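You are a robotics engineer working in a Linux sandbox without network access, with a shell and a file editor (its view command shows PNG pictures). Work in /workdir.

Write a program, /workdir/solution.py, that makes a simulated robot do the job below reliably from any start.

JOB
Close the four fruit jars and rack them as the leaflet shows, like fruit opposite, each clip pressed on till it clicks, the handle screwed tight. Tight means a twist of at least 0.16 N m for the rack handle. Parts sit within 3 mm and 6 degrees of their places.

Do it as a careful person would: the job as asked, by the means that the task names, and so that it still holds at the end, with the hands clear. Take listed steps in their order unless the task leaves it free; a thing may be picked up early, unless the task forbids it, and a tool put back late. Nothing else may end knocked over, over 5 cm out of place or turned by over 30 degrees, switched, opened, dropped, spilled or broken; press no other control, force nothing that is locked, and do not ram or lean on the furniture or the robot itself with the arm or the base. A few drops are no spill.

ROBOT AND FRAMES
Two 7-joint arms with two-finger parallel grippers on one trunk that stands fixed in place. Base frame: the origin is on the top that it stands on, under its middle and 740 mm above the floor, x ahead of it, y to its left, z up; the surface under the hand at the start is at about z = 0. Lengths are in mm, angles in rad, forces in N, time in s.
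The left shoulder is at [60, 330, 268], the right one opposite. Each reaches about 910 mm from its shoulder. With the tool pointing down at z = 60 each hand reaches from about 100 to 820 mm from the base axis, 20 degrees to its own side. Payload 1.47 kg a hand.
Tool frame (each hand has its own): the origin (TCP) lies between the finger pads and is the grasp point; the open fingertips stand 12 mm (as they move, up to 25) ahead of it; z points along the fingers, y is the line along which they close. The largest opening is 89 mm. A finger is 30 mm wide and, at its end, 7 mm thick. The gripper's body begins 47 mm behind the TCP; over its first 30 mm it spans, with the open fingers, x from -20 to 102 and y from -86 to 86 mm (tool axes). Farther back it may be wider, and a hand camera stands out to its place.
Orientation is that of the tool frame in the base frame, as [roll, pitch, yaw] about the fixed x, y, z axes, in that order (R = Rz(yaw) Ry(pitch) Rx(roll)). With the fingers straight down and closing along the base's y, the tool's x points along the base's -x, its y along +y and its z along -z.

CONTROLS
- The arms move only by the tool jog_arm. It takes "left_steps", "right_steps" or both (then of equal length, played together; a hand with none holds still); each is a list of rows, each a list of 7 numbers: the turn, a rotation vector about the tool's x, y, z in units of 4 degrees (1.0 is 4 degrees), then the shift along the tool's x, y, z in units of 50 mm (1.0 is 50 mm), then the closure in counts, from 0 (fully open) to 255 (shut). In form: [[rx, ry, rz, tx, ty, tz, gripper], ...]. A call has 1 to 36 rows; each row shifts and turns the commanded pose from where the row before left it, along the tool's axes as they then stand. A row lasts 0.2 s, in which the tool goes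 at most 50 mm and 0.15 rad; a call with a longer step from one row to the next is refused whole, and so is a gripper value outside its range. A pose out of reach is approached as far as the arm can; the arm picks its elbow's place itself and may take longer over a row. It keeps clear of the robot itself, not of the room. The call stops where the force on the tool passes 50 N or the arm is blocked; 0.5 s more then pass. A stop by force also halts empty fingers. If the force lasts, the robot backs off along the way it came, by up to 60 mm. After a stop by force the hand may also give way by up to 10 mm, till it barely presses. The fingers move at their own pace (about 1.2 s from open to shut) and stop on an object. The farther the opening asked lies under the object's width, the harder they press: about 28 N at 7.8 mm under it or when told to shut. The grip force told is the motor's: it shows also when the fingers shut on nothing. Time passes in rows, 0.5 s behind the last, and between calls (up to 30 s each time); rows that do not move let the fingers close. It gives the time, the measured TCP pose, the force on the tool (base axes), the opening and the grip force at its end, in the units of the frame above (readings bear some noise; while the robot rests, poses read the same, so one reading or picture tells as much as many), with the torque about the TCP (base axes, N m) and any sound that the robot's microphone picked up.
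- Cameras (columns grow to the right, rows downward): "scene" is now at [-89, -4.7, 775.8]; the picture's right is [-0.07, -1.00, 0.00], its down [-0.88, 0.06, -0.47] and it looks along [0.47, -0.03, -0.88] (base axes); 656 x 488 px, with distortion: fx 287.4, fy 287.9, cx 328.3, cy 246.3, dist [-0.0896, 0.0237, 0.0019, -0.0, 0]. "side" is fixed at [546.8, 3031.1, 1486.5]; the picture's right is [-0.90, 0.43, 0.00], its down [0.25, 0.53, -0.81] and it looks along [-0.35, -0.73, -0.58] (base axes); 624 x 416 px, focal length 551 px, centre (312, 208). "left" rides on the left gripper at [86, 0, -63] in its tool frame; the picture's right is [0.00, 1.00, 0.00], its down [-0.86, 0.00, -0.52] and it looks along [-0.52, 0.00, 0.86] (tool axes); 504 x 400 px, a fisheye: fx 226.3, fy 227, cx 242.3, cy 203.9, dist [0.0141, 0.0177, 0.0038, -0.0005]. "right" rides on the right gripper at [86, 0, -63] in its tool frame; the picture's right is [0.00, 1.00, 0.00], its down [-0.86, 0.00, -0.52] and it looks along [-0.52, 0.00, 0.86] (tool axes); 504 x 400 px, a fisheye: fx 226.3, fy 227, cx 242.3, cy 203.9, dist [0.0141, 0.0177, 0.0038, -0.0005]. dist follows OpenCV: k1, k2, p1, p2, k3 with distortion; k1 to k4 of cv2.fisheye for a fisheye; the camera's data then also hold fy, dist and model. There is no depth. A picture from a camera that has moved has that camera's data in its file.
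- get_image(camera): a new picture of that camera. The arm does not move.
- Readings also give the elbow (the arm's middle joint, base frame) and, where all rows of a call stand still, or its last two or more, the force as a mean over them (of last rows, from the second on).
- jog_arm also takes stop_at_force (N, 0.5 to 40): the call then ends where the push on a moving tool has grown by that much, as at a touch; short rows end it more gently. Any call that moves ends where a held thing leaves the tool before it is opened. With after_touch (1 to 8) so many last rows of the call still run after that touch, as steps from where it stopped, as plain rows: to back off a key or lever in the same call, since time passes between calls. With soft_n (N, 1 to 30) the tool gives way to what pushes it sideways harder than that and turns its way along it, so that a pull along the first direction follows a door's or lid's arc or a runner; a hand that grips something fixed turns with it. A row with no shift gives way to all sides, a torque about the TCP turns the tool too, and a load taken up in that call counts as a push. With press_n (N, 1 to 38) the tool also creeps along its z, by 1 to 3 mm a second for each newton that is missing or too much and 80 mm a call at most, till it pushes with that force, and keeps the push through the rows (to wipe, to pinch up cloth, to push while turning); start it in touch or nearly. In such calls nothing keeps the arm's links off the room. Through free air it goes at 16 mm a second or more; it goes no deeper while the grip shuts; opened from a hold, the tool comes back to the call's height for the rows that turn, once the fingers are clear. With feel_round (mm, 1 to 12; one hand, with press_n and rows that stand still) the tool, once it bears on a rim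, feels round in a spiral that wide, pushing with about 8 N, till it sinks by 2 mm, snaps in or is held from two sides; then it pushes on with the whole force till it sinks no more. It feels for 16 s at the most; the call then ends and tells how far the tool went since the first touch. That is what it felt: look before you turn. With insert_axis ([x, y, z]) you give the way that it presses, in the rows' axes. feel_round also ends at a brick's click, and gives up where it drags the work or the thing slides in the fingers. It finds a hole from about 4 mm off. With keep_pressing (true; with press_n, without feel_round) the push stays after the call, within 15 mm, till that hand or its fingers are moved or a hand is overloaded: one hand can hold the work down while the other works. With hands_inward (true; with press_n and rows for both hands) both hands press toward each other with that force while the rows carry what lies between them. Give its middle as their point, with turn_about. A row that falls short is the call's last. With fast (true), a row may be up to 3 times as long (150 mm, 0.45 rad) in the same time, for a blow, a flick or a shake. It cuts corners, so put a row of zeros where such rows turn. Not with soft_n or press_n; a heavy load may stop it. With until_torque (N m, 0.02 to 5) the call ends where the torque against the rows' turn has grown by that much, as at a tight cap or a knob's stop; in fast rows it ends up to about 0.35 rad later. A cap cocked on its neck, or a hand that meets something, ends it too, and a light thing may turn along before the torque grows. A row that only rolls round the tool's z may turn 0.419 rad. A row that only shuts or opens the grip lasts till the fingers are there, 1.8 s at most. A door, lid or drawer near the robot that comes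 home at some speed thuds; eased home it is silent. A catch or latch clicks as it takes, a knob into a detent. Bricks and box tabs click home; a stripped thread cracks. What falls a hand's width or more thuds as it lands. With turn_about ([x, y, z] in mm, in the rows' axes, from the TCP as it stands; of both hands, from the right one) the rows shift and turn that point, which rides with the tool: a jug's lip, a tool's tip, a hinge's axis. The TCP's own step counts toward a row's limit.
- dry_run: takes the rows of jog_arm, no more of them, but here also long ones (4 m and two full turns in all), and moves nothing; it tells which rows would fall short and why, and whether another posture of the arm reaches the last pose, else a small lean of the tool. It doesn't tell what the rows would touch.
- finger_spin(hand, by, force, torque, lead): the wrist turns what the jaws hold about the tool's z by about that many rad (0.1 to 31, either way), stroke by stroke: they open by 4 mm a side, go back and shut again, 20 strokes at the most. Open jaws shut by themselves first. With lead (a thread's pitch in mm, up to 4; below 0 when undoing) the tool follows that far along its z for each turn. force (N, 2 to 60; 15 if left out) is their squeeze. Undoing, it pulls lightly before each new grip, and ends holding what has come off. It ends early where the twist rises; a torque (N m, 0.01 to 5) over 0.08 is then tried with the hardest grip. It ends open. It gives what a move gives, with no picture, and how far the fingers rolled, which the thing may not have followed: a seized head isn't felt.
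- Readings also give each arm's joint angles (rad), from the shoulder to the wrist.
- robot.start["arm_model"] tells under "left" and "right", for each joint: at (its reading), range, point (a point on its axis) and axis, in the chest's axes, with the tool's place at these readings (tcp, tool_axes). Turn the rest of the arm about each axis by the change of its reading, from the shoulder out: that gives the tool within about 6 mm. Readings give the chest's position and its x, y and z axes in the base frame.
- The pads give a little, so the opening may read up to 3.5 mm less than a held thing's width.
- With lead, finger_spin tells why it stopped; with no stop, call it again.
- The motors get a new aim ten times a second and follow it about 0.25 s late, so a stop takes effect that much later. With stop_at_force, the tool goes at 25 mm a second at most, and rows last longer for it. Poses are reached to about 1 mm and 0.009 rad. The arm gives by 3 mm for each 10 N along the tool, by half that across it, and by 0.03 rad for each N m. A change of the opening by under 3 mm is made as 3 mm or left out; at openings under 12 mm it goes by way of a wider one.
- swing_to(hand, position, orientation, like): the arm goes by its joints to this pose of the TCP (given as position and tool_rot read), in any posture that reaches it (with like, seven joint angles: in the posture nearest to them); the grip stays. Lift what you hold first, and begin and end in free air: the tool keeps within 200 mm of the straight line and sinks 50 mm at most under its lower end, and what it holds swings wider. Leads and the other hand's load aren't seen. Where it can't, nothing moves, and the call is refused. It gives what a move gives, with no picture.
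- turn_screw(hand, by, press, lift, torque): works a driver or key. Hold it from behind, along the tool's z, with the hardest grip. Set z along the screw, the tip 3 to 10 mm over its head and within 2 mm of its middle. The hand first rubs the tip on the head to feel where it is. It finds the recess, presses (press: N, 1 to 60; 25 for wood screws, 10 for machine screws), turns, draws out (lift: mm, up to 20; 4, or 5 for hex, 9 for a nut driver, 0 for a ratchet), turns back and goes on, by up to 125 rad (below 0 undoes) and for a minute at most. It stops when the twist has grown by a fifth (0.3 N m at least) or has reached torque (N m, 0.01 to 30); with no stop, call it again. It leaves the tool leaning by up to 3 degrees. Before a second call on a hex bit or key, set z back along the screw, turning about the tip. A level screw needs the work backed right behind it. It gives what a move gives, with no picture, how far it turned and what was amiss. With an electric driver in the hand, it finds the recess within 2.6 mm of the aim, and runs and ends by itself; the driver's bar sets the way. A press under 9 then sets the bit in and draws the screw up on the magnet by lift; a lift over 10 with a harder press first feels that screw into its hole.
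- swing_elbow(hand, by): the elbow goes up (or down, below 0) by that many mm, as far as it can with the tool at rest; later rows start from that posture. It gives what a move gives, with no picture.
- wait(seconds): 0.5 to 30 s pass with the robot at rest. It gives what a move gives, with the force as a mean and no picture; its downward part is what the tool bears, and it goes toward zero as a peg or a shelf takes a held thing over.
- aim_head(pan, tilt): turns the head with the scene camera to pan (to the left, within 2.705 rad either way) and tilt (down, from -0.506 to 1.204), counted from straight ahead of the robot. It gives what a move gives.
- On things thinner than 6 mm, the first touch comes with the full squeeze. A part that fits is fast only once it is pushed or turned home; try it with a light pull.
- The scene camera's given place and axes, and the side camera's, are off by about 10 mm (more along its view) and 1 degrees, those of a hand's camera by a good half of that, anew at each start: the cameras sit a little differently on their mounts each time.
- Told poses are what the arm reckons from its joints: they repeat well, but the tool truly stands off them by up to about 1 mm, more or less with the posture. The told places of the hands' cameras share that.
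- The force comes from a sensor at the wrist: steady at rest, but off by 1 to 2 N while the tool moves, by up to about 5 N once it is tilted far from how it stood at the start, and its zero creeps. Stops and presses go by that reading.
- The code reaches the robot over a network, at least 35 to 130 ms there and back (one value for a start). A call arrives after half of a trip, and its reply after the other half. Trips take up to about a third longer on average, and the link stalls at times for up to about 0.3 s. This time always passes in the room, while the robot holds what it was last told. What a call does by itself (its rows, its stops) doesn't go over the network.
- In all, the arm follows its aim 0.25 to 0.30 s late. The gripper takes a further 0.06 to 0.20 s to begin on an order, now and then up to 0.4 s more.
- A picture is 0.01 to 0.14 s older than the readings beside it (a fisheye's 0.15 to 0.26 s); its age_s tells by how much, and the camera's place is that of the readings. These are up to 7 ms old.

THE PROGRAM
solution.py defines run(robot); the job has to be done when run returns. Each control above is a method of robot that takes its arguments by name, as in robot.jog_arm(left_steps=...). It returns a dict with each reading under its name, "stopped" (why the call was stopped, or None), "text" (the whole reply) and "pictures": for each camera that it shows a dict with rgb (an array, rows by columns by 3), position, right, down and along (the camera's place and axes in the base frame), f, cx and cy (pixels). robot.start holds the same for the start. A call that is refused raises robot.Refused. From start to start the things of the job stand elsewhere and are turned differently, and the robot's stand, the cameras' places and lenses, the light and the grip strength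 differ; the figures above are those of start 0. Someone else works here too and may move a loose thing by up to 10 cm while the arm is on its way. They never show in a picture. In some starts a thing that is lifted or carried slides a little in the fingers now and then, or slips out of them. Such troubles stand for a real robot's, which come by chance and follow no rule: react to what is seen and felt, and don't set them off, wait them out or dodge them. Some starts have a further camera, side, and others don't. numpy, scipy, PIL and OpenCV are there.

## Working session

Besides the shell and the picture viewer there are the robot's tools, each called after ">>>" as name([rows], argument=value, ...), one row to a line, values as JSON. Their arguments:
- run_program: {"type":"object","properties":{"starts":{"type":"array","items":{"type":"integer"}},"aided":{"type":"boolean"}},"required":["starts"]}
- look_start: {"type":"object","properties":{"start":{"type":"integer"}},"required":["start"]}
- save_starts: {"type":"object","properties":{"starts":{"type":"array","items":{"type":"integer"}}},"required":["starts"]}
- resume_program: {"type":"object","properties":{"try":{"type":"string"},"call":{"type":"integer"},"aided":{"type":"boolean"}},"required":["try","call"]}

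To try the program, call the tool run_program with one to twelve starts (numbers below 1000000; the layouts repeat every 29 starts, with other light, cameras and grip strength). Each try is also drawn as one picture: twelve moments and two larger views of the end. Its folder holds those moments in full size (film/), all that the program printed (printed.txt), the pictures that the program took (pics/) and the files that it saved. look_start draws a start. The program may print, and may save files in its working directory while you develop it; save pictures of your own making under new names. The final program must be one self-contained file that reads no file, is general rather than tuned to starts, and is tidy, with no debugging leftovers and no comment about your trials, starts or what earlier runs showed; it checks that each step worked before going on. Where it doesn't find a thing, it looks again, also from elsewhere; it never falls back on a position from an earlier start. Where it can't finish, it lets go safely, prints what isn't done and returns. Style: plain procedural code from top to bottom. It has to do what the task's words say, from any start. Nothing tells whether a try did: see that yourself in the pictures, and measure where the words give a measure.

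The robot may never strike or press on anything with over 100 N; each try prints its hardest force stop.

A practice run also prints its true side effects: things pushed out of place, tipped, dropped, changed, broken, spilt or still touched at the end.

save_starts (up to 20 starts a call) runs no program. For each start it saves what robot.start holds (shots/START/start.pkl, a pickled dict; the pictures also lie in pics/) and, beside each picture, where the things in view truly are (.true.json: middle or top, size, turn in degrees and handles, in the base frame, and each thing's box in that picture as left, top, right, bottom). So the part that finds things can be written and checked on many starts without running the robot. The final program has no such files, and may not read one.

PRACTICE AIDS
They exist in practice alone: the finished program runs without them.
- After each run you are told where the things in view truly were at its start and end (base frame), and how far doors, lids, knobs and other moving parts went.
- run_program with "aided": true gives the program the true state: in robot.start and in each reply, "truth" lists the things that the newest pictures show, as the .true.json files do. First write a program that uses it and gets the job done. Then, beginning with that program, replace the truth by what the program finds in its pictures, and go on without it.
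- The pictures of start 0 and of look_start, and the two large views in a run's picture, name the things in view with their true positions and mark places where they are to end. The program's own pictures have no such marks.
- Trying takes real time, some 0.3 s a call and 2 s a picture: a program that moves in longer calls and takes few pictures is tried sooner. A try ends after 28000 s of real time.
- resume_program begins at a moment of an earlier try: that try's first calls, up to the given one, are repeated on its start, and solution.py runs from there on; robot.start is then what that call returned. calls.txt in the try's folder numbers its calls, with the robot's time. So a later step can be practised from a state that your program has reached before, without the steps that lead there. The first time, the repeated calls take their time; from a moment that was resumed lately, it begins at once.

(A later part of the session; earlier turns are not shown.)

```bash
cd /workdir && cat src/p7_job.py; cat log.py
```

```text
# ---------------------------------------------------------------- the steps of the job

def without_load(view):
    (p, r), balls = view["pose"], state[view["hand"]]["load"]["balls"]
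    return without(view, np.c_[p + balls[:, :3] @ r.T, balls[:, 3] + 2])


def bring_to_rack(hand, kind, socket, extra_cost=lambda q: 0):
    """Bring the load over its place in the rack, and return that place as it is seen from there."""
    for _ in range(3):
        before = world["rack"]["at"]
        number = carry_to(hand, rack_places(kind, socket), "the rack", extra_cost)
        view = without_load(take_view(hand))
        if not see_rack([view], 10):
            views = [without_load(view) for view in look_round(hand, before, 380)]
            find_rack(views)
            see_rack(views, 20)
        elif apart(before, world["rack"]["at"]) < 6:
            at, rot, _ = rack_places(kind, socket)[number]
            if kind in ("ring", "lid", "clip"):
                top = world["rack"]["stacks"][socket][-1]
                seen = fit_round([view], top, at_height(at, SEATS[top]), 4.6)
                at = at + 0.75 * at_height(seen["at"] - at, 0) * (seen["score"] > 0.3)
            return at, rot
    raise Trouble("the rack doesn't stay put")


def add_jar(kind, socket):
    """Put a jar into a socket; if it doesn't show there afterwards, it counts as loose again."""
    def sits(views):
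        seen = fit_jar(views, jar, 6) if views else None
        return not views or (seen["score"] > 0.25 and apart(seen["at"], at) < 3.5)

    hand = fetch(kind, socket)
    at, rot = bring_to_rack(hand, kind, socket)
    jar = {"kind": kind, "at": at, **state[hand]["load"]["extras"]}
    seat_load(hand, at, rot, 1.6)
    let_go(hand, 72)
    if not sits([take_view(hand)]) and not sits(look_round(hand, at, 220)):
        miss(kind, at, "doesn't sit right")
    world["rack"]["stacks"][socket].append(kind)


def centre_on_jar(hand, at):
    """Push what lies on a jar to its middle, by shutting the fingers on the flange one way, then across."""
    take_turn(hand)
    grip(hand, 80)
    yaws = range(0, 180, 15)
    for _ in range(2):
        options = [option for yaw in yaws for tilt in (0, -15, 15, -30, 30)
                   for option in pinches(at_height(at, 63), heading(yaw), turn(heading(yaw), tilt) @ -UP, 56.8, 80,
                                         abs(tilt) / 15)]
        option = hover_at(hand, rank_poses(hand, options), "the jar")
        state["retreat"] = option["p"] + option["back"]
        if settle(hand, option["p"], option["r"]):
            grip(hand, 56)
        let_go(hand, 80)
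        yaws = bearing(option["r"][:, 1]) + np.arange(60, 121, 15)


def inspect(socket):
    """Centre what lies on the jar in a socket, and see what that is."""
    at = sockets()[socket]
    hand = hand_near(at)
    centre_on_jar(hand, at)
    views = [take_view(hand)]
    tops = [kind for kind in ("lid", "ring") if lies_on_jar(views, kind, at_height(at, SEATS[kind]))]
    world["rack"]["stacks"][socket][1:] = ["ring", "lid"] if "lid" in tops else tops
    world["doubtful"].discard(socket)


def add_top(kind, socket):
    """Put a ring or a lid onto the jar in a socket."""
    hand = fetch(kind, socket)
    at, rot = bring_to_rack(hand, kind, socket)
    world["doubtful"].add(socket)
    if kind == "lid":
        seat_load(hand, at, rot, 1.6)
    elif touch_down(hand, at, rot, 14) > 5:
        raise Trouble("something is in the ring's way")
    let_go(hand, 17 if kind == "ring" else 72)
    views, at = [take_view(hand)], at_height(at, SEATS[kind])
    if not lies_on_jar(views, kind, at) or (kind == "ring" and apart(fit_round(views, kind, at, 6)["at"], at) > 2.5):
        raise Trouble(f"the {kind} doesn't sit right")
    world["rack"]["stacks"][socket].append(kind)
    world["doubtful"].discard(socket)


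def press_home(hand, rest, across):
    """Press the clip down until it clicks; if it doesn't, nudge it sideways and press again."""
    state["heard"] = False
    for nudge in (1.5, -3, 4.5, -6, 3):
        for _ in range(40):
            push = np.array(reading(hand, "force")) - rest
            stopped = shift(hand, at_height(0.15 * push, -1.5 if push[2] < 38 else -0.7))["stopped"]
            if state["heard"] or stopped or push[2] > 45:
                break
        glide(hand, pose(hand)[0])
        if state["heard"]:
            return
        shift(hand, nudge * across)
    holds = shift(hand, 7 * UP, step=2.0)[f"{hand}_force"][2] < rest[2] - 1.4
    if not holds:
        raise Trouble("the clip doesn't click")
    feel(hand, -9 * UP, 5)


def add_clip(kind, socket):
    """Press a clip onto the lid in a socket, lying the way the leaflet shows."""
    hand = fetch(kind, socket)
    at, rot = bring_to_rack(hand, kind, socket)
    rest = np.array(reading(hand, "force"))
    if not any(touch_down(hand, at + aside * rot[:, 0], rot, 42) < 20 for aside in (0, 2.5, -2.5, 5, -5)):
        world["sought"] = (kind, at)
        raise Trouble("the clip won't go over the lid")
    press_home(hand, rest, rot[:, 1])
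    world["rack"]["stacks"][socket].append(kind)
    let_go(hand, 30)


def wrist_room(hand, q):
    """How many degrees the tool can still turn clockwise, seen from above, on the wrist alone."""
    arm = state[hand]["arm"]
    return float(np.degrees(2.75 - q[6] * np.sign(arm["axes"][6] @ arm["tool"][:, 2])))


def spin(hand, degrees, step=8.0, **options):
    """Turn the tool clockwise about the handle's axis; tells whether the turn was stopped."""
    (p, r), pivot = state[hand]["aim"], world["pivot"]
    n = int(np.ceil(abs(degrees) / step))
    rows = [[*(-UP @ r * degrees / n / 4).tolist(), 0, 0, 0, counts(state[hand]["opening"])]] * n
    reply = command("jog_arm", **{f"{hand}_steps": rows}, turn_about=(at_height(pivot - p, 0) @ r).tolist(), **options)
    swung = turn(UP, -degrees)
    state[hand]["aim"] = (at_height(pivot + swung @ (p - pivot), pose(hand)[0][2]), swung @ r)
    if reply["stopped"]:
        state[hand]["aim"] = pose(hand)
    return bool(reply["stopped"])


def start_handle():
    """Set the handle on the stud in the rack's middle, and turn it until it has taken the thread."""
    hand = fetch("handle", None)
    see_foot(hand)
    at, rot = bring_to_rack(hand, "handle", None, lambda q: abs(wrist_room(hand, q) - 300) / 30)
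    hanging = reading(hand, "force")[2]
    seat_load(hand, at, rot, 1.3)
    p, r = state[hand]["aim"]
    world["pivot"] = p + r @ state[hand]["load"]["at"]
    spin(hand, min(280, wrist_room(hand, joints(hand))), press_n=4, until_torque=0.09)
    rest = state[hand]["aim"][0]
    if not any(shift(hand, UP)[f"{hand}_force"][2] < hanging - 3.5 for _ in range(6)):
        raise Trouble("the handle hasn't taken the thread")
    glide(hand, rest)
    state[hand]["load"] = state["retreat"] = None
    world["handle"] = "started"


def screw_down(hand):
    """Turn the handle half a turn at a grip until it is tight."""
    for _ in range(12):
        grip(hand, 86)
        slack, (p, r) = reading(hand, "moment")[2], pose(hand)
        glide(hand, at_height(world["pivot"], p[2]), turn(UP, bearing(-r[:, 0])) @ DOWN)
        if wrist_room(hand, joints(hand)) < 150:
            spin(hand, -180)
        settle(hand, at_height(world["pivot"], p[2]), state[hand]["aim"][1])
        if abs(grip(hand, 0) - 18.4) > 3.5:
            world["handle"] = "loose"
            let_go(hand, 86)
            miss("handle", world["pivot"], "has come off the stud")
        if spin(hand, min(180, wrist_room(hand, joints(hand))), 5.0, press_n=4, until_torque=0.09):
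            for _ in range(14):
                spin(hand, 3, press_n=6)
                if reading(hand, "moment")[2] - slack >= 0.24:
                    return
    raise Trouble("the handle doesn't come tight")


def add_handle():
    if world["handle"] == "loose":
        start_handle()
    hand = state["working"]
    screw_down(hand)
    world["handle"] = "tight"
    p, r = pose(hand)
    world["parts"].append(part_at("handle", at_height(p, 17), turn(UP, bearing(r[:, 0]))))
    let_go(hand, 60)


# ---------------------------------------------------------------- the job

def recover():
    """Get the working hand free and empty, with what it held set down, and look for what is missing."""
    hand = state["working"]
    state[hand]["aim"] = pose(hand)
    if state["retreat"] is not None:
        retreat, state["retreat"] = state["retreat"], None
        glide(hand, retreat, step=12.0)
    load = state[hand]["load"]
    if load:
        p, r = pose(hand)
        part = part_at(load["kind"], p + r @ load["at"], r @ load["rot"])
        set_down(hand, free_spots(part, part["standing"]))
    if state["missing"]:
        (kind, place), state["missing"] = state["missing"], None
        grip(hand, OPEN)
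        if not search_near(kind, place) and kind in ("ring", "lid"):
            world["doubtful"] |= {k for k, socket in enumerate(sockets()) if apart(socket, place) < 130}


def persist(step):
    """Do a step, starting it over when something goes wrong; tells whether it got done."""
    for attempt in range(9):
        try:
            if attempt:
                recover()
            step()
            world["margin"] = 1.0
            return True
        except (Trouble, Missing, ArithmeticError, LookupError, ValueError) as trouble:
            print(f"Starting a step over: {trouble}.")
    return False


def begin(robot):
    """Take over the robot's state, and get a first idea of the room from the pictures at the start."""
    state.update(robot=robot, reading=robot.start, working="right", retreat=None, missing=None, heard=False)
    for hand in HANDS:
        state[hand] = {"arm": load_arm(robot.start, hand), "aim": pose(hand), "rest": joints(hand),
                       "opening": OPEN, "load": None, "mount": np.zeros(6), "refused": [], "parked": False}
    map_room([make_view(hand, robot.start["pictures"][hand]) for hand in HANDS])
    rack = {"kind": "rack", "at": np.array([300.0, -150, 0]), "yaw": 0.0, "stacks": [[], [], [], []]}
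    world.update({"rack": rack, "parts": [rack], "handle": "loose", "failed grips": [], "margin": 1.0,
                  "doubtful": set(), "sought": None, "emptied": False,
                  "heights": np.full(bench_grid(*CLUTTER_AREA, CELL).shape[:2], 150.0)})
    clear_clutter([])


def advance():
    """Put right what is amiss in the rack, if anything is; else do the leaflet's next step."""
    stacks = world["rack"]["stacks"]
    for part in strays():
        return shift_part(part) or make_room(part)
    if world["sought"]:
        sought, world["sought"] = world["sought"], None
        grip(state["working"], OPEN)
        return search_near(*sought)
    for socket in [socket for socket in world["doubtful"] if 0 < len(stacks[socket]) < len(LAYERS)]:
        return inspect(socket)
    for layer, step in enumerate((add_jar, add_top, add_top, add_clip)):
        for socket, kind in enumerate(LAYERS[layer]):
            if len(stacks[socket]) == layer:
                return step(kind, socket)
    return add_handle()


def assemble():
    """Work through the leaflet's steps, up to one that can't be done."""
    for _ in range(60):
        if world["handle"] == "tight" or not persist(advance):
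            return


def stand_down():
    """Put down whatever is still held, open the fingers and take the hand clear."""
    hand = state["working"]
    state["missing"] = None
    if not persist(recover) and state[hand]["load"]:
        for _ in range(8):
            if feel(hand, -70 * UP, 3):
                break
    if state[hand]["load"] or world["handle"] == "started":
        let_go(hand, 80)
    park(hand)


def run(robot):
    begin(robot)
    if persist(survey):
        assemble()
    persist(stand_down)
    for layer, kinds in enumerate(LAYERS):
        lacking = sum(len(stack) <= layer for stack in world["rack"]["stacks"])
        if lacking:
            print(f"Not done: {lacking} of the {kinds[0] if layer else 'jar'}s not in place.")
    if world["handle"] != "tight":
        print("Not done: the handle not screwed tight.")


# ================= dev only
import pickle as _pk, time as _tm, inspect as _in, os as _os, copy as _cp
_LOG=[]; _CALLS=[]; _CK=[]; _REF=[]
def _tag(): return '/'.join([f.function for f in _in.stack()[2:14] if f.function not in('w','run','<module>','persist','assemble','advance','_run_code','run_path','_run_module_code','_run_module_as_main')][::-1])
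_mk=make_view
def make_view(hand,picture):
    v=_mk(hand,picture); v['n']=len(_LOG)
    _LOG.append(dict(hand=hand,picture=picture,reading={k:x for k,x in state['reading'].items() if k not in('pictures','text','truth')},mount=state[hand]['mount'].copy(),
        tag=_tag(),truth=state.get('truth'),load=_cp.deepcopy(state[hand]['load']),parts=_cp.deepcopy(world.get('parts')),call=len(_CALLS)))
    return v
_cmd=command
def command(name,**a):
    try: r=_cmd(name,**a)
    except Trouble as e:
        _REF.append(dict(name=name,args=a,tag=_tag(),reading={k:x for k,x in state['reading'].items() if k not in('pictures','text','truth')},text=str(e))); raise
    if name=='swing_to' and np.abs(joints(a['hand'])-a['like']).max()>0.1: print('   ~',r.get('time'),a['hand'],np.round(a['like'],2).tolist(),np.round(joints(a['hand']),2).tolist(),file=_OUT)
    if 'truth' in r: state['truth']=r['truth']
    h=state['working']
    _CALLS.append(dict(name=name,args=a if name=="swing_to" else None,text=r["text"] if "out of reach" in r["text"] else None,tag=_tag(),hand=h,reading={k:x for k,x in r.items() if k not in('pictures','text','truth')},truth=r.get('truth'),load=_cp.deepcopy(state[h]['load']) if h else None))
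    if r.get('heard') or (r.get('stopped') and 'changed by as much' not in r['stopped']): print('   !',r.get('time'),_CALLS[-1]['tag'],r.get('heard'),(r.get('stopped') or '')[:110],file=_OUT)
    return r
def _b(x): return str(x).replace("'",'').replace('kind: ','').replace('at: ','').replace(',','').replace('score: ','s').replace('standing: ','')
def _r(x):
    if isinstance(x,dict): return {k:_r(v) for k,v in x.items() if k in('kind','at','yaw','standing','score','cost','tilt','top','gap','opening','size')}
    if isinstance(x,np.ndarray): return np.round(x,1).tolist()
    if isinstance(x,(float,np.floating)): return round(float(x),2)
    if isinstance(x,(list,tuple)): return [_r(v) for v in x[:3]]
    return x
def _wrap(name,text):
    f=globals()[name]
    def w(*a,**k):
        t=_tm.process_time()
        try: out=f(*a,**k)
        except (Trouble,Missing) as e: print(f"{state['reading']['time']:.0f}",name,'TROUBLE',e,file=_OUT); raise
        print(f"{state['reading']['time']:.0f} v{len(_LOG)}",name,_b(text(a,out)),f'[{_tm.process_time()-t:.1f}s]',file=_OUT,flush=True); return out
    globals()[name]=w
_OUT=open('trace.txt','w')
_wrap('see_again',lambda a,o:(_r(a[1]),'->',_r(o)))
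_wrap('plan_pick',lambda a,o:(a[0]['kind'],a[2],o and (o[0],_r(o[1][0]),'tilt',round(np.degrees(np.arccos(-o[1][0]['r'][2,2]))))))
_wrap('see_rack',lambda a,o:(o,_r(world['rack'])))
_wrap('touch_down',lambda a,o:(_r(a[1]),'high',_r(o)))
_wrap('fit_board',lambda a,o:_r(o))
_wrap('lies_on_jar',lambda a,o:(a[1],o,_r(fit_round(a[0],a[1],a[2],6)['at']-a[2])))
_wrap('inspect',lambda a,o:(a[0],world['rack']['stacks'][a[0]]))
_wrap('search_near',lambda a,o:(_r(a[1]),[_r(p) for p in parts_of(a[0])]))
_wrap('make_room',lambda a,o:_r(a[0]))
_wrap('spin',lambda a,o:(_r(a[1]),o,'Mz',reading(a[0],'moment')[2],'z',_r(pose(a[0])[0][2]),'F',reading(a[0],'force')))
_wrap('pick',lambda a,o:(_r(state[a[0]]['load']),reading(a[0],'grip_width')))
_wrap('calibrate',lambda a,o:(a[0],len(o),np.round(state[a[0]]['mount'],3).tolist(),_r(world['rack'])))
_wrap('take_stock',lambda a,o:[_r(p) for p in world['parts']])
_wrap('note_clips',lambda a,o:[_r(p) for p in parts_of('clip')])
_wrap('press_home',lambda a,o:(max(c['reading'][a[0]+'_force'][2] for c in _CALLS[-3:]),_r(pose(a[0])[0])))
_wrap('screw_down',lambda a,o:(_r(o),reading(a[0],'moment')))
_INJ=eval(open('/workdir/inject.txt').read()); _DONE=set(); _ct=carry_to; _RND=np.random.default_rng(_os.getpid())
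def carry_to(hand,places,what,*a):
    n=_ct(hand,places,what,*a); L=state[hand]['load']; k='jar' if L['kind'] in JARS else L['kind']
    key=(k,sum(len(s) for s in world['rack']['stacks']))
    if what=='the rack' and k in _INJ and key not in _DONE and _RND.random()<_INJ[k]:
        _DONE.add(key); print(f"{state['reading']['time']:.0f} v{len(_LOG)} INJECT",key,_r(places[n][0]),file=_OUT)
        shift(hand,np.array([*_RND.normal(0,2,2),0])); grip(hand,min(OPEN,L['size']+10)); command('wait',seconds=1); lose_load(hand)
    return n
_ps=persist
def persist(step,*a):
    _CK.append(_pk.dumps(dict(time=state['reading']['time'],step=(step.__name__,a),state={k:({j:y for j,y in x.items() if j!='rays'} if k in HANDS else x) for k,x in state.items() if k not in('robot','reading','truth')},world={k:x for k,x in world.items() if k!='clutter'})))
    print(f"== ck{len(_CK)-1} {state['reading']['time']}",step.__name__,[len(x) for x in world['rack']['stacks']],file=_OUT,flush=True)
    def traced(*b):
        try: return step(*b)
        except (Trouble,Missing) as e: print(f"{state['reading']['time']:.0f} RETRY",e,file=_OUT,flush=True); raise
        except Exception:
            import traceback; print('RETRY CRASH',traceback.format_exc()[-900:],file=_OUT,flush=True); raise
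    return _ps(traced)
_run=run
def run(robot):
    t=_tm.time()
    try:
        if robot.start['time']>1:
            d,k=open('/workdir/resume.txt').read().split(); c=_pk.loads(_pk.load(open(f'/workdir/runs/{d}/log.pkl','rb'))['ck'][int(k)])
            state.update(c['state'],robot=robot,reading=robot.start); world.update(c['world']); clear_clutter([]); [(state[h].setdefault('refused',[]),state[h].setdefault('parked',h!=state['working'])) for h in HANDS]; world.setdefault('doubtful',set()); world.setdefault('sought',None); world.setdefault('emptied',False); world.setdefault('margin',1.0); finish() if 'finish' in globals() else (assemble(),persist(stand_down))
        else: _run(robot)
    finally:
        print('real',round(_tm.time()-t),'cpu',round(_tm.process_time()),file=_OUT,flush=True)
        _pk.dump(dict(start={k:x for k,x in robot.start.items() if k!='pictures'},log=_LOG,calls=_CALLS,refused=_REF,ck=_CK,mounts={h:state[h]['mount'] for h in HANDS},arms={h:state[h]['arm'] for h in HANDS},wood={h:state[h].get('wood') for h in HANDS},world=world),open('log.pkl','wb'))
```

```bash
cd /workdir && cat src/p6_carry.py
```

```text
# ---------------------------------------------------------------- grips

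def tilt_of(part):
    return tipped([part.get("tilt", (0, 0))])[0]


def frame_of(part):
    """A part's own frame: the middle of its underside and its axes, as if it stood upright."""
    if part["kind"] == "handle":
        y = unit(np.cross(-part["stem"], heading(part["yaw"])))
        return part["at"] + HANDLE_LENGTH * part["stem"], np.array([np.cross(y, -part["stem"]), y, -part["stem"]]).T
    rot = tilt_of(part) @ turn(UP, part.get("yaw", 0))
    if part.get("standing", True):
        return part["at"], rot
    if part["kind"] == "clip":
        return part["at"] - CLIP_LEG * rot[:, 1] + 8 * UP, rot @ turn((1, 0, 0), -90)
    return part["at"] - 57 * rot[:, 0] + 26 * UP, rot @ turn((0, 1, 0), 87)


def part_at(kind, at, rot):
    """The part whose own frame is (at, rot), set down on the bench."""
    part = {"kind": kind, "at": at_height(at, 0), "yaw": bearing(rot[:, 0]), "standing": rot[2, 2] > 0.7}
    if kind == "handle":
        part.update(at=at + HANDLE_LENGTH * rot[:, 2], stem=-rot[:, 2])
    elif kind == "clip" and not part["standing"]:
        part.update(at=at_height(at + CLIP_LEG * rot[:, 2], 0), yaw=bearing(rot[:, 2]) - 90)
    elif not part["standing"]:
        part.update(at=at_height(at + 57 * rot[:, 2], 0), yaw=bearing(rot[:, 2]))
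    return part


def balls_of(kind):
    """A part as balls (x, y, z, radius) in its own frame."""
    if kind == "handle":
        return np.array([(x, 0, HANDLE_LENGTH, 11) for x in range(-24, 25, 12)]
                        + [(0, 0, z, 13 if z < 15 else 7) for z in range(9, 126, 9)])
    if kind == "clip":
        return np.array([(x, 0, 27, 9) for x in range(-28, 29, 8)] + [(0, 0, 36, 10)]
                        + [(x, 0, z, 9) for x in (-29, 29) for z in (7, 17)])
    rings = {"ring": [(25.5, 1.5, 20, 5)], "lid": [(22, 7, 12, 9), (9, 7, 4, 10)]}.get(
        kind, [(20, 8, 10, 9), (0, 30, 1, 29), (22, 59, 12, 10), (0, 52, 1, 22)])
    return np.concatenate([np.c_[circle(radius, z, count), np.full(count, size)] for radius, z, count, size in rings])


def pinches(tip, closing, approach, size, opening, cost, floor=1.2, **more):
    """The two ways of shutting the fingers on something of that size, their tips' middle at tip or above the floor."""
    options = []
    for y in (closing, -closing):
        r = np.array([np.cross(y, approach), y, approach]).T
        lowest = tip[2] - 15 * abs(r[2, 0]) - (opening / 2 + 7) * abs(r[2, 1])
        p = tip - approach * (tip_reach(size) + max(0, floor - lowest) / -approach[2])
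        options.append({"p": p, "r": r, "back": -HOVER * approach, "size": size, "opening": opening, "cost": cost,
                        "rests": False, "final": True, **more})
    return options


def round_grips(part):
    """Jars are taken by the flange, lids by the rim, and rings by their wall."""
    options, at = [], part["at"]
    if not part.get("standing", True):
        mouth, across = heading(part["yaw"]), heading(part["yaw"] + 90)
        for tilt in (30, 22, 10, 0, -25):
            approach = turn(across, tilt) @ -UP
            options += pinches(at - 30 * mouth + 27.5 * UP + 11 * approach, across, approach, 52, 72, (30 - tilt) / 20)
        return options
    for yaw in range(0, 360 if part["kind"] == "ring" else 180, 15):
        across = heading(yaw)
        if part["kind"] == "ring":
            options += pinches(at + 23.2 * across, across, -UP, 10.4, 22, 0, 0, rests=True)
            for tilt in (-18, 18):
                approach = turn(across, tilt) @ -UP
                tip = at + 25.3 * across + 10.5 * unit(approach * (1, 1, 0)) + 4.6 * UP
                for opening in (20, 14):
                    options += pinches(tip, across, approach, 6.5, opening, 8 - opening / 4, 0, rests=True, final=False)
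            continue
        for tilt in (0, -15, 15, -30, 30, -42, 42):
            approach = turn(across, tilt) @ -UP
            if part["kind"] == "lid":
                tip = at + 2 * UP + 9 * unit(approach * (1, 1, 0)) + 15 * abs(np.sin(np.radians(tilt))) * UP
            else:
                tip = at + 57 * UP + 22 * approach
            for opening in (76, 67):
                options += pinches(tip, across, approach, 56.8, opening, abs(tilt) / 15 + (76 - opening) / 12)
    if part["kind"] in JARS and at[2] > 4:
        return [{**option, "back": HOVER * UP} for option in options]
    if np.any(part.get("tilt")) or apart(at, world["rack"]["at"]) < 110:
        rot = tilt_of(part)
        options = [{**o, "p": at + rot @ (o["p"] - at), "r": rot @ o["r"], "back": rot @ o["back"]} for o in options]
        return [{**o, "cost": o["cost"] + sunk(o)} for o in options if sunk(o) < 4 - world["margin"]]
    return options


def sunk(option):
    """How far a grip's fingertips would be in the bench, the board or the rack's frame."""
    tips = np.array([(x, side * y, tip_reach(option["size"])) for x in range(-15, 16, 5) for side in (-1, 1)
                     for y in np.arange(option["size"] / 2, option["opening"] / 2 + 8, 2)])
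    tips = option["p"] + tips @ option["r"].T
    return max(0, (floor_under(tips) - tips[:, 2]).max())


def clip_grips(clip):
    """A standing clip is pressed on by its hump, from above; the other grips serve to stand it up or shift it."""
    options, at = [], clip["at"]
    along, legs = heading(clip["yaw"]), heading(clip["yaw"] - 90)
    if clip["standing"]:
        options += pinches(at + 29.3 * UP, along, -UP, 14.8, 28, 0, rests=True)
        for tilt in range(-45, 46, 15):
            options += pinches(at + 30 * UP, along, turn(along, tilt) @ -UP, 14.8, 26, 1, 30, final=False)
            options += pinches(at + 24 * UP, legs, turn(legs, tilt) @ -UP, 16, 28, 1, final=False)
        return options
    for tilt in (30, 22, 40, 15, 0, -15, -30, -40):
        cos, sin = np.cos(np.radians(tilt)), np.sin(np.radians(tilt))
        approach, height = sin * legs - cos * UP, (1.2 + 15 * abs(sin)) * UP
        for opening in (78, 72):
            cost = abs(tilt - 30) / 25 + (78 - opening) / 6
            options += pinches(at + (27 - 15 * cos) * legs + height, along, approach, 64.4, opening, cost)
        if -15 <= tilt <= 22:
            back = 2 + 15 * cos + 16 * max(-sin, 0) / cos
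            options += pinches(at - back * legs + height, along, approach, 14.8, 26, 3.5)
        options += pinches(at - 6.5 * legs + height, legs, sin * along - cos * UP, 13.5, 26, 2 + abs(tilt) / 30,
                           final=False)
    return options


def handle_grips(handle):
    """A standing handle is taken by its bar, a lying one by its stem; an end of the bar serves to shift it."""
    at, rot = frame_of(handle)
    if handle["standing"]:
        return pinches(handle["at"] - 20.4 * UP, rot[:, 1], -UP, 18.4, 44, 0)
    options, stem = [], rot[:, 2]
    for roll in (0, -15, 15, -30, 30, -45, 45):
        closing = turn(stem, roll) @ unit(np.cross(UP, stem))
        for pitch in (30, 15, 0, -20, -40):
            approach = turn(closing, pitch) @ np.cross(closing, stem)
            for length in (90, 70, 50, 35):
                for depth in (7, 3):
                    cost = abs(roll) / 25 + (30 - pitch) / 30 + (90 - length) / 30 + (7 - depth) / 5
                    grips = pinches(at + length * stem + depth * approach, closing, approach, 10, 22, cost)
                    options += [o for o in grips if (o["p"] - at - length * stem) @ approach > -23.5]
    for outward in (rot[:, 0], -rot[:, 0]):
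        down = np.cross(outward, stem) * np.sign(np.cross(stem, outward)[2])
        for tilt in np.radians((0, 15, 30)):
            approach = np.cos(tilt) * down - np.sin(tilt) * outward
            options += pinches(handle["at"] + 22.5 * outward + 7 * down, stem, approach, 18.4, 30, 3, final=False)
    return options


def grips_of(part):
    return {"clip": clip_grips, "handle": handle_grips}.get(part["kind"], round_grips)(part)


def as_load(part, option, p, r):
    """How a part sits in a tool that has shut on it at the pose (p, r)."""
    at, rot = frame_of(part)
    load = {"kind": part["kind"], "size": option["size"], "opening": option["opening"],
            "level": part["kind"] in JARS and part.get("standing", True),
            "extras": {key: part[key] for key in ("top",) if key in part}}
    return seated(load, (at - p) @ r, r.T @ rot)


def seated(load, at, rot):
    balls = balls_of(load["kind"])
    return {**load, "at": at, "rot": rot, "balls": np.c_[at + balls[:, :3] @ rot.T, balls[:, 3]]}


# ---------------------------------------------------------------- places

def all_round(at, rot, cost=0.0, step=30):
    """A place (at, rot, cost) for a part, turned every way about the upright."""
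    return [(at, turn(UP, yaw) @ rot, cost) for yaw in range(0, 360, step)]


def free_spots(part, upright):
    """Places on the bare bench within easy reach, for a part as it lies or stood upright."""
    grid = bench_grid((140, 560), (-520, 380), 20, 15).reshape(-1, 3)
    room = 55 + gap_to_room(grid[:, None], np.array([55.0]), [part])
    reach = {side: np.linalg.norm(grid[:, :2] - (60, side * 330), axis=1) for side in (-1, 1)}
    cost = ((95 - room) / 10 + np.linalg.norm(grid - world["rack"]["at"], axis=1) / 250
            + np.maximum(0, 250 - np.linalg.norm(grid, axis=1)) / 25
            + 3 * (not upright) * (np.linalg.norm(grid - part["at"], axis=1) < 80)
            + sum(weight * (np.maximum(0, reach[side] - 540) + np.maximum(0, 280 - reach[side])) / 60
                  for side, weight in ((-1, 1.0), (1, 0.3))))
    spots = []
    for i in np.argsort(cost):
        if room[i] > 45 and on_bench(grid[i], 50) and all(apart(grid[i], spot) > 70 for spot, _ in spots):
            spots.append((grid[i], cost[i]))
    at, rot = (0 * UP, np.eye(3)) if upright else frame_of({**part, "tilt": (0, 0)})
    if part["kind"] == "handle" and not upright and not part["standing"]:
        rot = Rotation.align_vectors([unit(rot[:, 2] * (1, 1, 0))], [rot[:, 2]])[0].as_matrix() @ rot
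    middle = balls_of(part["kind"])[:, :3].mean(0) * (0, 0, 1)
    height = 0 if upright or part.get("standing", True) else {"handle": 10, "clip": 8}.get(part["kind"], 26)
    places = [(at_height(spot - turned @ middle, height), turned, cost)
              for spot, cost in spots[:6] for _, turned, _ in all_round(at, rot)]
    return places if upright else with_room_to_grip(part, places)


def with_room_to_grip(part, places):
    """The places, dearer where the hand would lack the room to take the part up again."""
    ats, rots = (np.array([place[k] for place in places]).reshape(-1, *shape) for k, shape in ((0, [3]), (1, [3, 3])))
    gaps = []
    for option in sorted((o for o in grips_of(part) if o["final"]), key=lambda o: o["cost"])[:2]:
        load = as_load(part, option, option["p"], option["r"])
        r = rots @ load["rot"].T
        gaps.append(hand_gap(ats - r @ load["at"], r, option["opening"], [part]) if places else [])
    return [(at, rot, cost + max(0, 8 - gap) / 2) for (at, rot, cost), gap in zip(places, np.min(gaps, 0))]


def rack_places(kind, socket):
    """The places for a part on the stack in a socket, or for the handle on the stud."""
    rack = world["rack"]
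    at = at_height(rack["at"] if kind == "handle" else sockets()[socket], RESTS[kind])
    return all_round(at, turn(UP, rack["yaw"] + 90), step=180 if kind == "clip" else 20)


def put_options(load, places, skip=()):
    """The tool poses that hold the load a little above each of the places, where it has room."""
    options = []
    for number, (at, rot, cost) in enumerate(places):
        r = rot @ load["rot"].T
        options.append({"p": at - r @ load["at"] + 8 * UP, "r": r, "back": (HOVER - 8) * UP, "cost": cost,
                        "opening": load["opening"], "place": number})
    if not options:
        return []
    p, r = (np.array([option[key] for option in options]) for key in "pr")
    room = np.minimum(gap_to_room(*place_balls(load["balls"], p, r), [world["rack"], *skip]),
                      bench_gap(p, r, load["opening"]) - 2)
    return [option for option, gap in zip(options, room) if gap > 7 + world["margin"]]


def style_of(load):
    """What matters about a grip when the part may be put down turned any way."""
    return (load["opening"], *np.round(load["at"] / 4), *np.round(load["rot"][:, 2] * 10))


def plan_hand(hand, part, grips, places, skip):
    """The grips, best first, with which this hand can take a part and put it at one of the places."""
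    puts, good = {}, []
    for _ in range(5):
        ranked = rank_poses(hand, grips, skip)
        for option in ranked:
            style = style_of(option["load"])
            if style not in puts and not (good and sum(map(bool, puts.values())) >= 3):
                puts[style] = rank_poses(hand, put_options(option["load"], places, [part]), [part], most=24)
            if puts.get(style):
                onward = min(put["cost"] / 2 + 0.5 * max(0, abs(put["q"][4] - option["q"][4]) - 1.5) ** 2
                             * (1 + 4 * option["load"]["level"]) for put in puts[style])
                good.append({**option, "cost": option["cost"] + onward})
        if not ranked or any(option["cost"] < 7 for option in good):
            break
        grips = [option for option in grips if style_of(option["load"]) not in puts]
        puts = {}
    return sorted(good, key=lambda option: option["cost"])


def plan_pick(part, places, final, ignore=()):
    """The hand, and its grips best first, that can take a part and put it at one of the places."""
    grips = []
    for option in grips_of(part):
        doubt = sum(3 * (abs(option["r"][:, 1] @ r[:, 1]) > 0.9) + 2 * (angle_between(option["r"], r) < 25)
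                    for p, r in world["failed grips"] if np.linalg.norm(option["p"] - p) < 15)
        if doubt < 10 and (option["final"] or not final):
            grips.append({**option, "cost": option["cost"] + doubt,
                          "load": as_load(part, option, option["p"], option["r"])})
    skip = [part, *ignore] + parts_of("board") * (part["kind"] == "ring" or bool(np.any(part.get("tilt"))))
    plans = []
    for hand in sorted(HANDS, key=lambda hand: hand != state["working"]):
        if not state[hand]["mount"].any() or (plans and plans[0][2] < 4):
            continue
        good = plan_hand(hand, part, grips, places, skip)
        if good:
            plans.append((hand, good, good[0]["cost"] + (hand != state["working"])))
    return min(plans, key=lambda plan: plan[2])[:2] if plans else None


def plan_move(part, places):
    """The hand, the grips and the goal for a part's next move; None if there is none.

    A standing part goes straight to its places. One that lies is first stood up on a free spot,
    and one that is hard to get at, or has fallen onto something, is first shifted as it is.
    """
    if (part["at"][2] < 4 or part["kind"] in ("ring", "handle")) and not np.any(part.get("tilt")):
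        goal = places if part.get("standing", True) else free_spots(part, True)
        plan = plan_pick(part, goal, True)
        if plan:
            return *plan, goal
    goal = free_spots(part, False)
    plan = plan_pick(part, goal, False)
    return plan and (*plan, goal)


# ---------------------------------------------------------------- picking up and setting down

def see_again(view, part):
    """The part as a close view shows it, near where it was thought to be; None if it isn't there."""
    kind = part["kind"]
    if kind == "clip":
        seen = fit_clip([view], (*part["at"][:2], part["yaw"]), part["standing"], 9, part["at"][2])
        return seen if seen["score"] > 0.24 else None
    if kind in JARS and not part.get("standing", True):
        seen = fit_fallen_jar([view], (*part["at"][:2], part["yaw"]), 9, 20)
        return {**seen, "kind": kind} if seen["score"] > 0.4 else None
    if kind != "handle":
        tilt = part.get("tilt", (0, 0))
        rise = 6 * (kind == "ring" and not np.any(tilt))
        seen = fit_jar([view], part, 12) if kind in JARS else fit_round([view], kind, part["at"], 12, rise, tilt)
        return seen if seen["score"] > 0.25 else None
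    bar = blue_blob(view, part["at"], 50)
    if bar is None or apart(bar[0], part["at"]) > 12:
        return None
    if not part["standing"]:
        return part if apart(bar[0], part["at"]) < 4 else None
    foot = fit_round([view], "foot", at_height(bar[0], 0), 4.6)
    yaw = part["yaw"] + (bar[1] - part["yaw"] + 90) % 180 - 90
    return {**part, "at": at_height((foot["at"] if foot["score"] > 0.4 else bar[0]), HANDLE_LENGTH), "yaw": yaw}


def check_grip(hand):
    load, width = state[hand]["load"], reading(hand, "grip_width")
    if width < 3:
        lose_load(hand)
    if abs(width - load["size"]) > 3.5:
        load["size"] = width
        raise Trouble(f"the {load['kind']} sits askew in the fingers")


def aim_at(hand, part, grips):
    """Hover over a part for the first of the grips that can be reached, and fit that grip to a last look."""
    take_turn(hand)
    grip(hand, OPEN if part["kind"] == "handle" else grips[0]["opening"])
    option = hover_at(hand, grips, f"the {part['kind']}")
    seen, just_found = see_again(take_view(hand), part), part.pop("just found", False)
    if seen is None and not just_found:
        forget(part)
        miss(part["kind"], part["at"], "isn't where it was")
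    world["failed grips"].append((option["p"], option["r"]))
    old_at, old_rot = frame_of(part)
    part.update(seen or {})
    at, rot = frame_of(part)
    p, r = at + rot @ old_rot.T @ (option["p"] - old_at), rot @ old_rot.T @ option["r"]
    if hand_gap(p[None], r[None], option["opening"], option["skip"])[0] < world["margin"] - 3:
        raise Trouble(f"the {part['kind']} has moved")
    check_reach(hand, p + 2 * r[:, 2], r)
    if state[hand]["opening"] != option["opening"]:
        grip(hand, option["opening"])
    return {**option, "p": p, "r": r}


def pick(hand, part, grips):
    """Take a part and lift it."""
    part["tries"] = part.get("tries", 0) + 1
    option = aim_at(hand, part, grips)
    p, r = option["p"], option["r"]
    state["retreat"] = p + option["back"]
    glide(hand, p + option["back"], r)
    if settle(hand, p - 7 * r[:, 2], r) and feel(hand, (12 if option["rests"] else 7) * r[:, 2], 3):
        shift(hand, -0.4 * r[:, 2])
    forget(part)
    if (pose(hand)[0] - p) @ r[:, 2] < (-5 if option["rests"] else -3):
        miss(part["kind"], part["at"], "doesn't let the fingers down")
    if abs(grip(hand, 0) - option["size"]) > 3.5:
        grip(hand, option["opening"])
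        miss(part["kind"], part["at"], "isn't between the fingers")
    state[hand]["load"] = as_load(part, option, *((p, r) if option["rests"] else pose(hand)))
    shift(hand, option["back"], step=12.0)
    state["retreat"] = None
    check_grip(hand)
    world["failed grips"].pop()


def carry_to(hand, places, what, extra_cost=lambda q: 0):
    """Bring the load over the best of the places, and return that place's number."""
    ranked = rank_poses(hand, put_options(state[hand]["load"], places))
    option = hover_at(hand, sorted(ranked, key=lambda option: option["cost"] + extra_cost(option["q"])), what)
    check_grip(hand)
    return option["place"]


def touch_down(hand, at, rot, clear, depth=5):
    """Lower the load from clear above a place until it rests; returns how far above the place that is."""
    load = state[hand]["load"]
    r = rot @ load["rot"].T
    p = at - r @ load["at"]
    if state[hand]["aim"][0][2] < p[2] + clear:
        glide(hand, at_height(state[hand]["aim"][0], p[2] + clear))
    glide(hand, at_height(p, min(state[hand]["aim"][0][2], p[2] + max(clear, CLEAR_HEIGHT - at[2]))), r)
    state["retreat"] = p + HOVER * UP
    rests = not settle(hand, p + clear * UP, r, load["at"]) or feel(hand, -(clear + depth) * UP, 2.5)
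    check_grip(hand)
    if not rests:
        raise Trouble(f"the {load['kind']} finds nothing to rest on")
    return pose(hand)[0][2] - p[2]


def take_up_slide(hand, at, rot, high):
    """Feel on the ledge beside its place how far the load has slid down in the fingers, and allow for that."""
    load, r = state[hand]["load"], state[hand]["aim"][1]
    ledge = LEDGES[load["kind"]]
    slid = touch_down(hand, at + 7 * r[:, 1], rot, high + ledge + 4) - ledge
    if slid > 18:
        raise Trouble(f"something is in the {load['kind']}'s way")
    if slid > 1.5:
        state[hand]["load"] = seated(load, load["at"] - slid * UP @ r, load["rot"])
    return slid > 1.5


def seat_load(hand, at, rot, spacing):
    """Lower the load into its place; where it lands high, try round about, so far apart."""
    kind = state[hand]["load"]["kind"]
    ledge, seated_below = LEDGES[kind], 8.0 if kind in JARS else 2.2
    for hop, aside in enumerate([0 * UP, *circle(spacing, 0, 6), *circle(1.85 * spacing, 0, 12)]):
        high = touch_down(hand, at + aside, rot, ledge + (5 if hop else 16))
        if high > (ledge + 1.5 if hop else seated_below) and take_up_slide(hand, at, rot, high):
            high = touch_down(hand, at + aside, rot, ledge + 5)
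        if high < -1.5 and kind == "handle":
            raise Trouble("the handle has missed the stud")
        if high <= seated_below:
            return
    raise Trouble(f"the {kind} won't go down into its place")


def let_go(hand, opening):
    """Open the fingers, draw them back along their own line, and rise."""
    state[hand]["load"] = state["retreat"] = None
    grip(hand, opening)
    z = state[hand]["aim"][1][:, 2]
    shift(hand, -WITHDRAW * z, step=12.0)
    shift(hand, (HOVER + WITHDRAW * z[2]) * UP)


def see_foot(hand):
    """If the load is the handle, hanging by its bar, work out from the place of its foot how it leans."""
    load, (p, r) = state[hand]["load"], pose(hand)
    if load["kind"] != "handle" or load["rot"][2, 2] > -0.9:
        return
    foot = fit_round([take_view(hand)], "foot", p + r @ load["at"], 24)
    if foot["score"] > 0.4:
        at, bar = (foot["at"] - p) @ r, load["at"] + HANDLE_LENGTH * load["rot"][:, 2]
        lean = Rotation.align_vectors([unit(bar * (1, 0, 1) - at)], [load["rot"][:, 2]])[0].as_matrix()
        state[hand]["load"] = seated(load, at, lean @ load["rot"])


def set_down(hand, places):
    """Put the load on the bench at one of the places; it is a known part again."""
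    at, rot, _ = places[carry_to(hand, places, "a free spot")]
    see_foot(hand)
    touch_down(hand, at, rot, 24, 22)
    load, (p, r) = state[hand]["load"], pose(hand)
    part = part_at(load["kind"], at_height(p + r @ load["at"], at[2]), r @ load["rot"])
    world["parts"].append({**part, **load["extras"]})
    if part["kind"] == "handle":
        state[hand]["load"] = None
        grip(hand, load["size"] + 5)
    let_go(hand, load["opening"] + 14 * (part["kind"] == "handle"))


def shift_part(part):
    """Put a part on a free spot as it is; tells whether there was a way to."""
    goal = free_spots(part, False)
    plan = plan_pick(part, goal, False)
    if plan:
        pick(plan[0], part, plan[1])
        set_down(plan[0], goal)
    return bool(plan)


def make_room(part):
    """Shift a neighbour that keeps the hands from a part; failing that, make do with less room."""
    racked = [(apart(socket, part["at"]), k) for k, socket in enumerate(sockets())
              if 0 < len(world["rack"]["stacks"][k]) < len(LAYERS)]
    if racked and min(racked)[0] < 75 and part["kind"] not in JARS:
        loosen(min(racked)[1])
        forget(part)
        world["sought"] = (part["kind"], part["at"])
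        return
    spots = free_spots(part, False)
    loose = [known for known in world["parts"] if known is not part and known["kind"] not in ("rack", "board")]
    for neighbour in sorted(loose, key=lambda known: apart(known["at"], part["at"]))[:3]:
        if plan_pick(part, spots, False, [neighbour]) and shift_part(neighbour):
            return
    world["failed grips"] = world["failed grips"][1:]
    world["margin"] = max(world["margin"] - 2.5, -6.5)
    raise Trouble(f"no hand can take the {part['kind']}")


def loose_parts(kind):
    """The loose parts of a kind, in the order to try them; they are looked for if none is known."""
    for thorough in (False, True):
        if not parts_of(kind):
            search_for(kind, thorough)
    if not parts_of(kind):
        if kind != "handle" and not world["emptied"]:
            world.update(emptied=True, sought=(kind, world["rack"]["at"]))
            for socket in range(len(SOCKETS)):
                loosen(socket)
        raise Trouble(f"no {kind} is to be seen")
    return sorted(parts_of(kind), key=lambda part: (part.get("tries", 0), "top" not in part, not part.get("standing"),
                                                    -part["at"][1]))


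def fetch(kind, socket):
    """Pick up a part so that it can be put in its place in the rack; returns the hand that holds it."""
    for moves in range(6):
        parts, places = loose_parts(kind), rack_places(kind, socket)
        if strays():
            raise Trouble("the rack has to be cleared first")
        if moves >= 3:
            world["margin"] = max(world["margin"] - 2.5, -6.5)
        for part in parts:
            plan = plan_move(part, places)
            if plan:
                hand, grips, goal = plan
                pick(hand, part, grips)
                if goal is places:
                    return hand
                set_down(hand, goal)
                break
        else:
            make_room(parts[0])
    raise Trouble(f"the {kind} can't be brought to its place")
```

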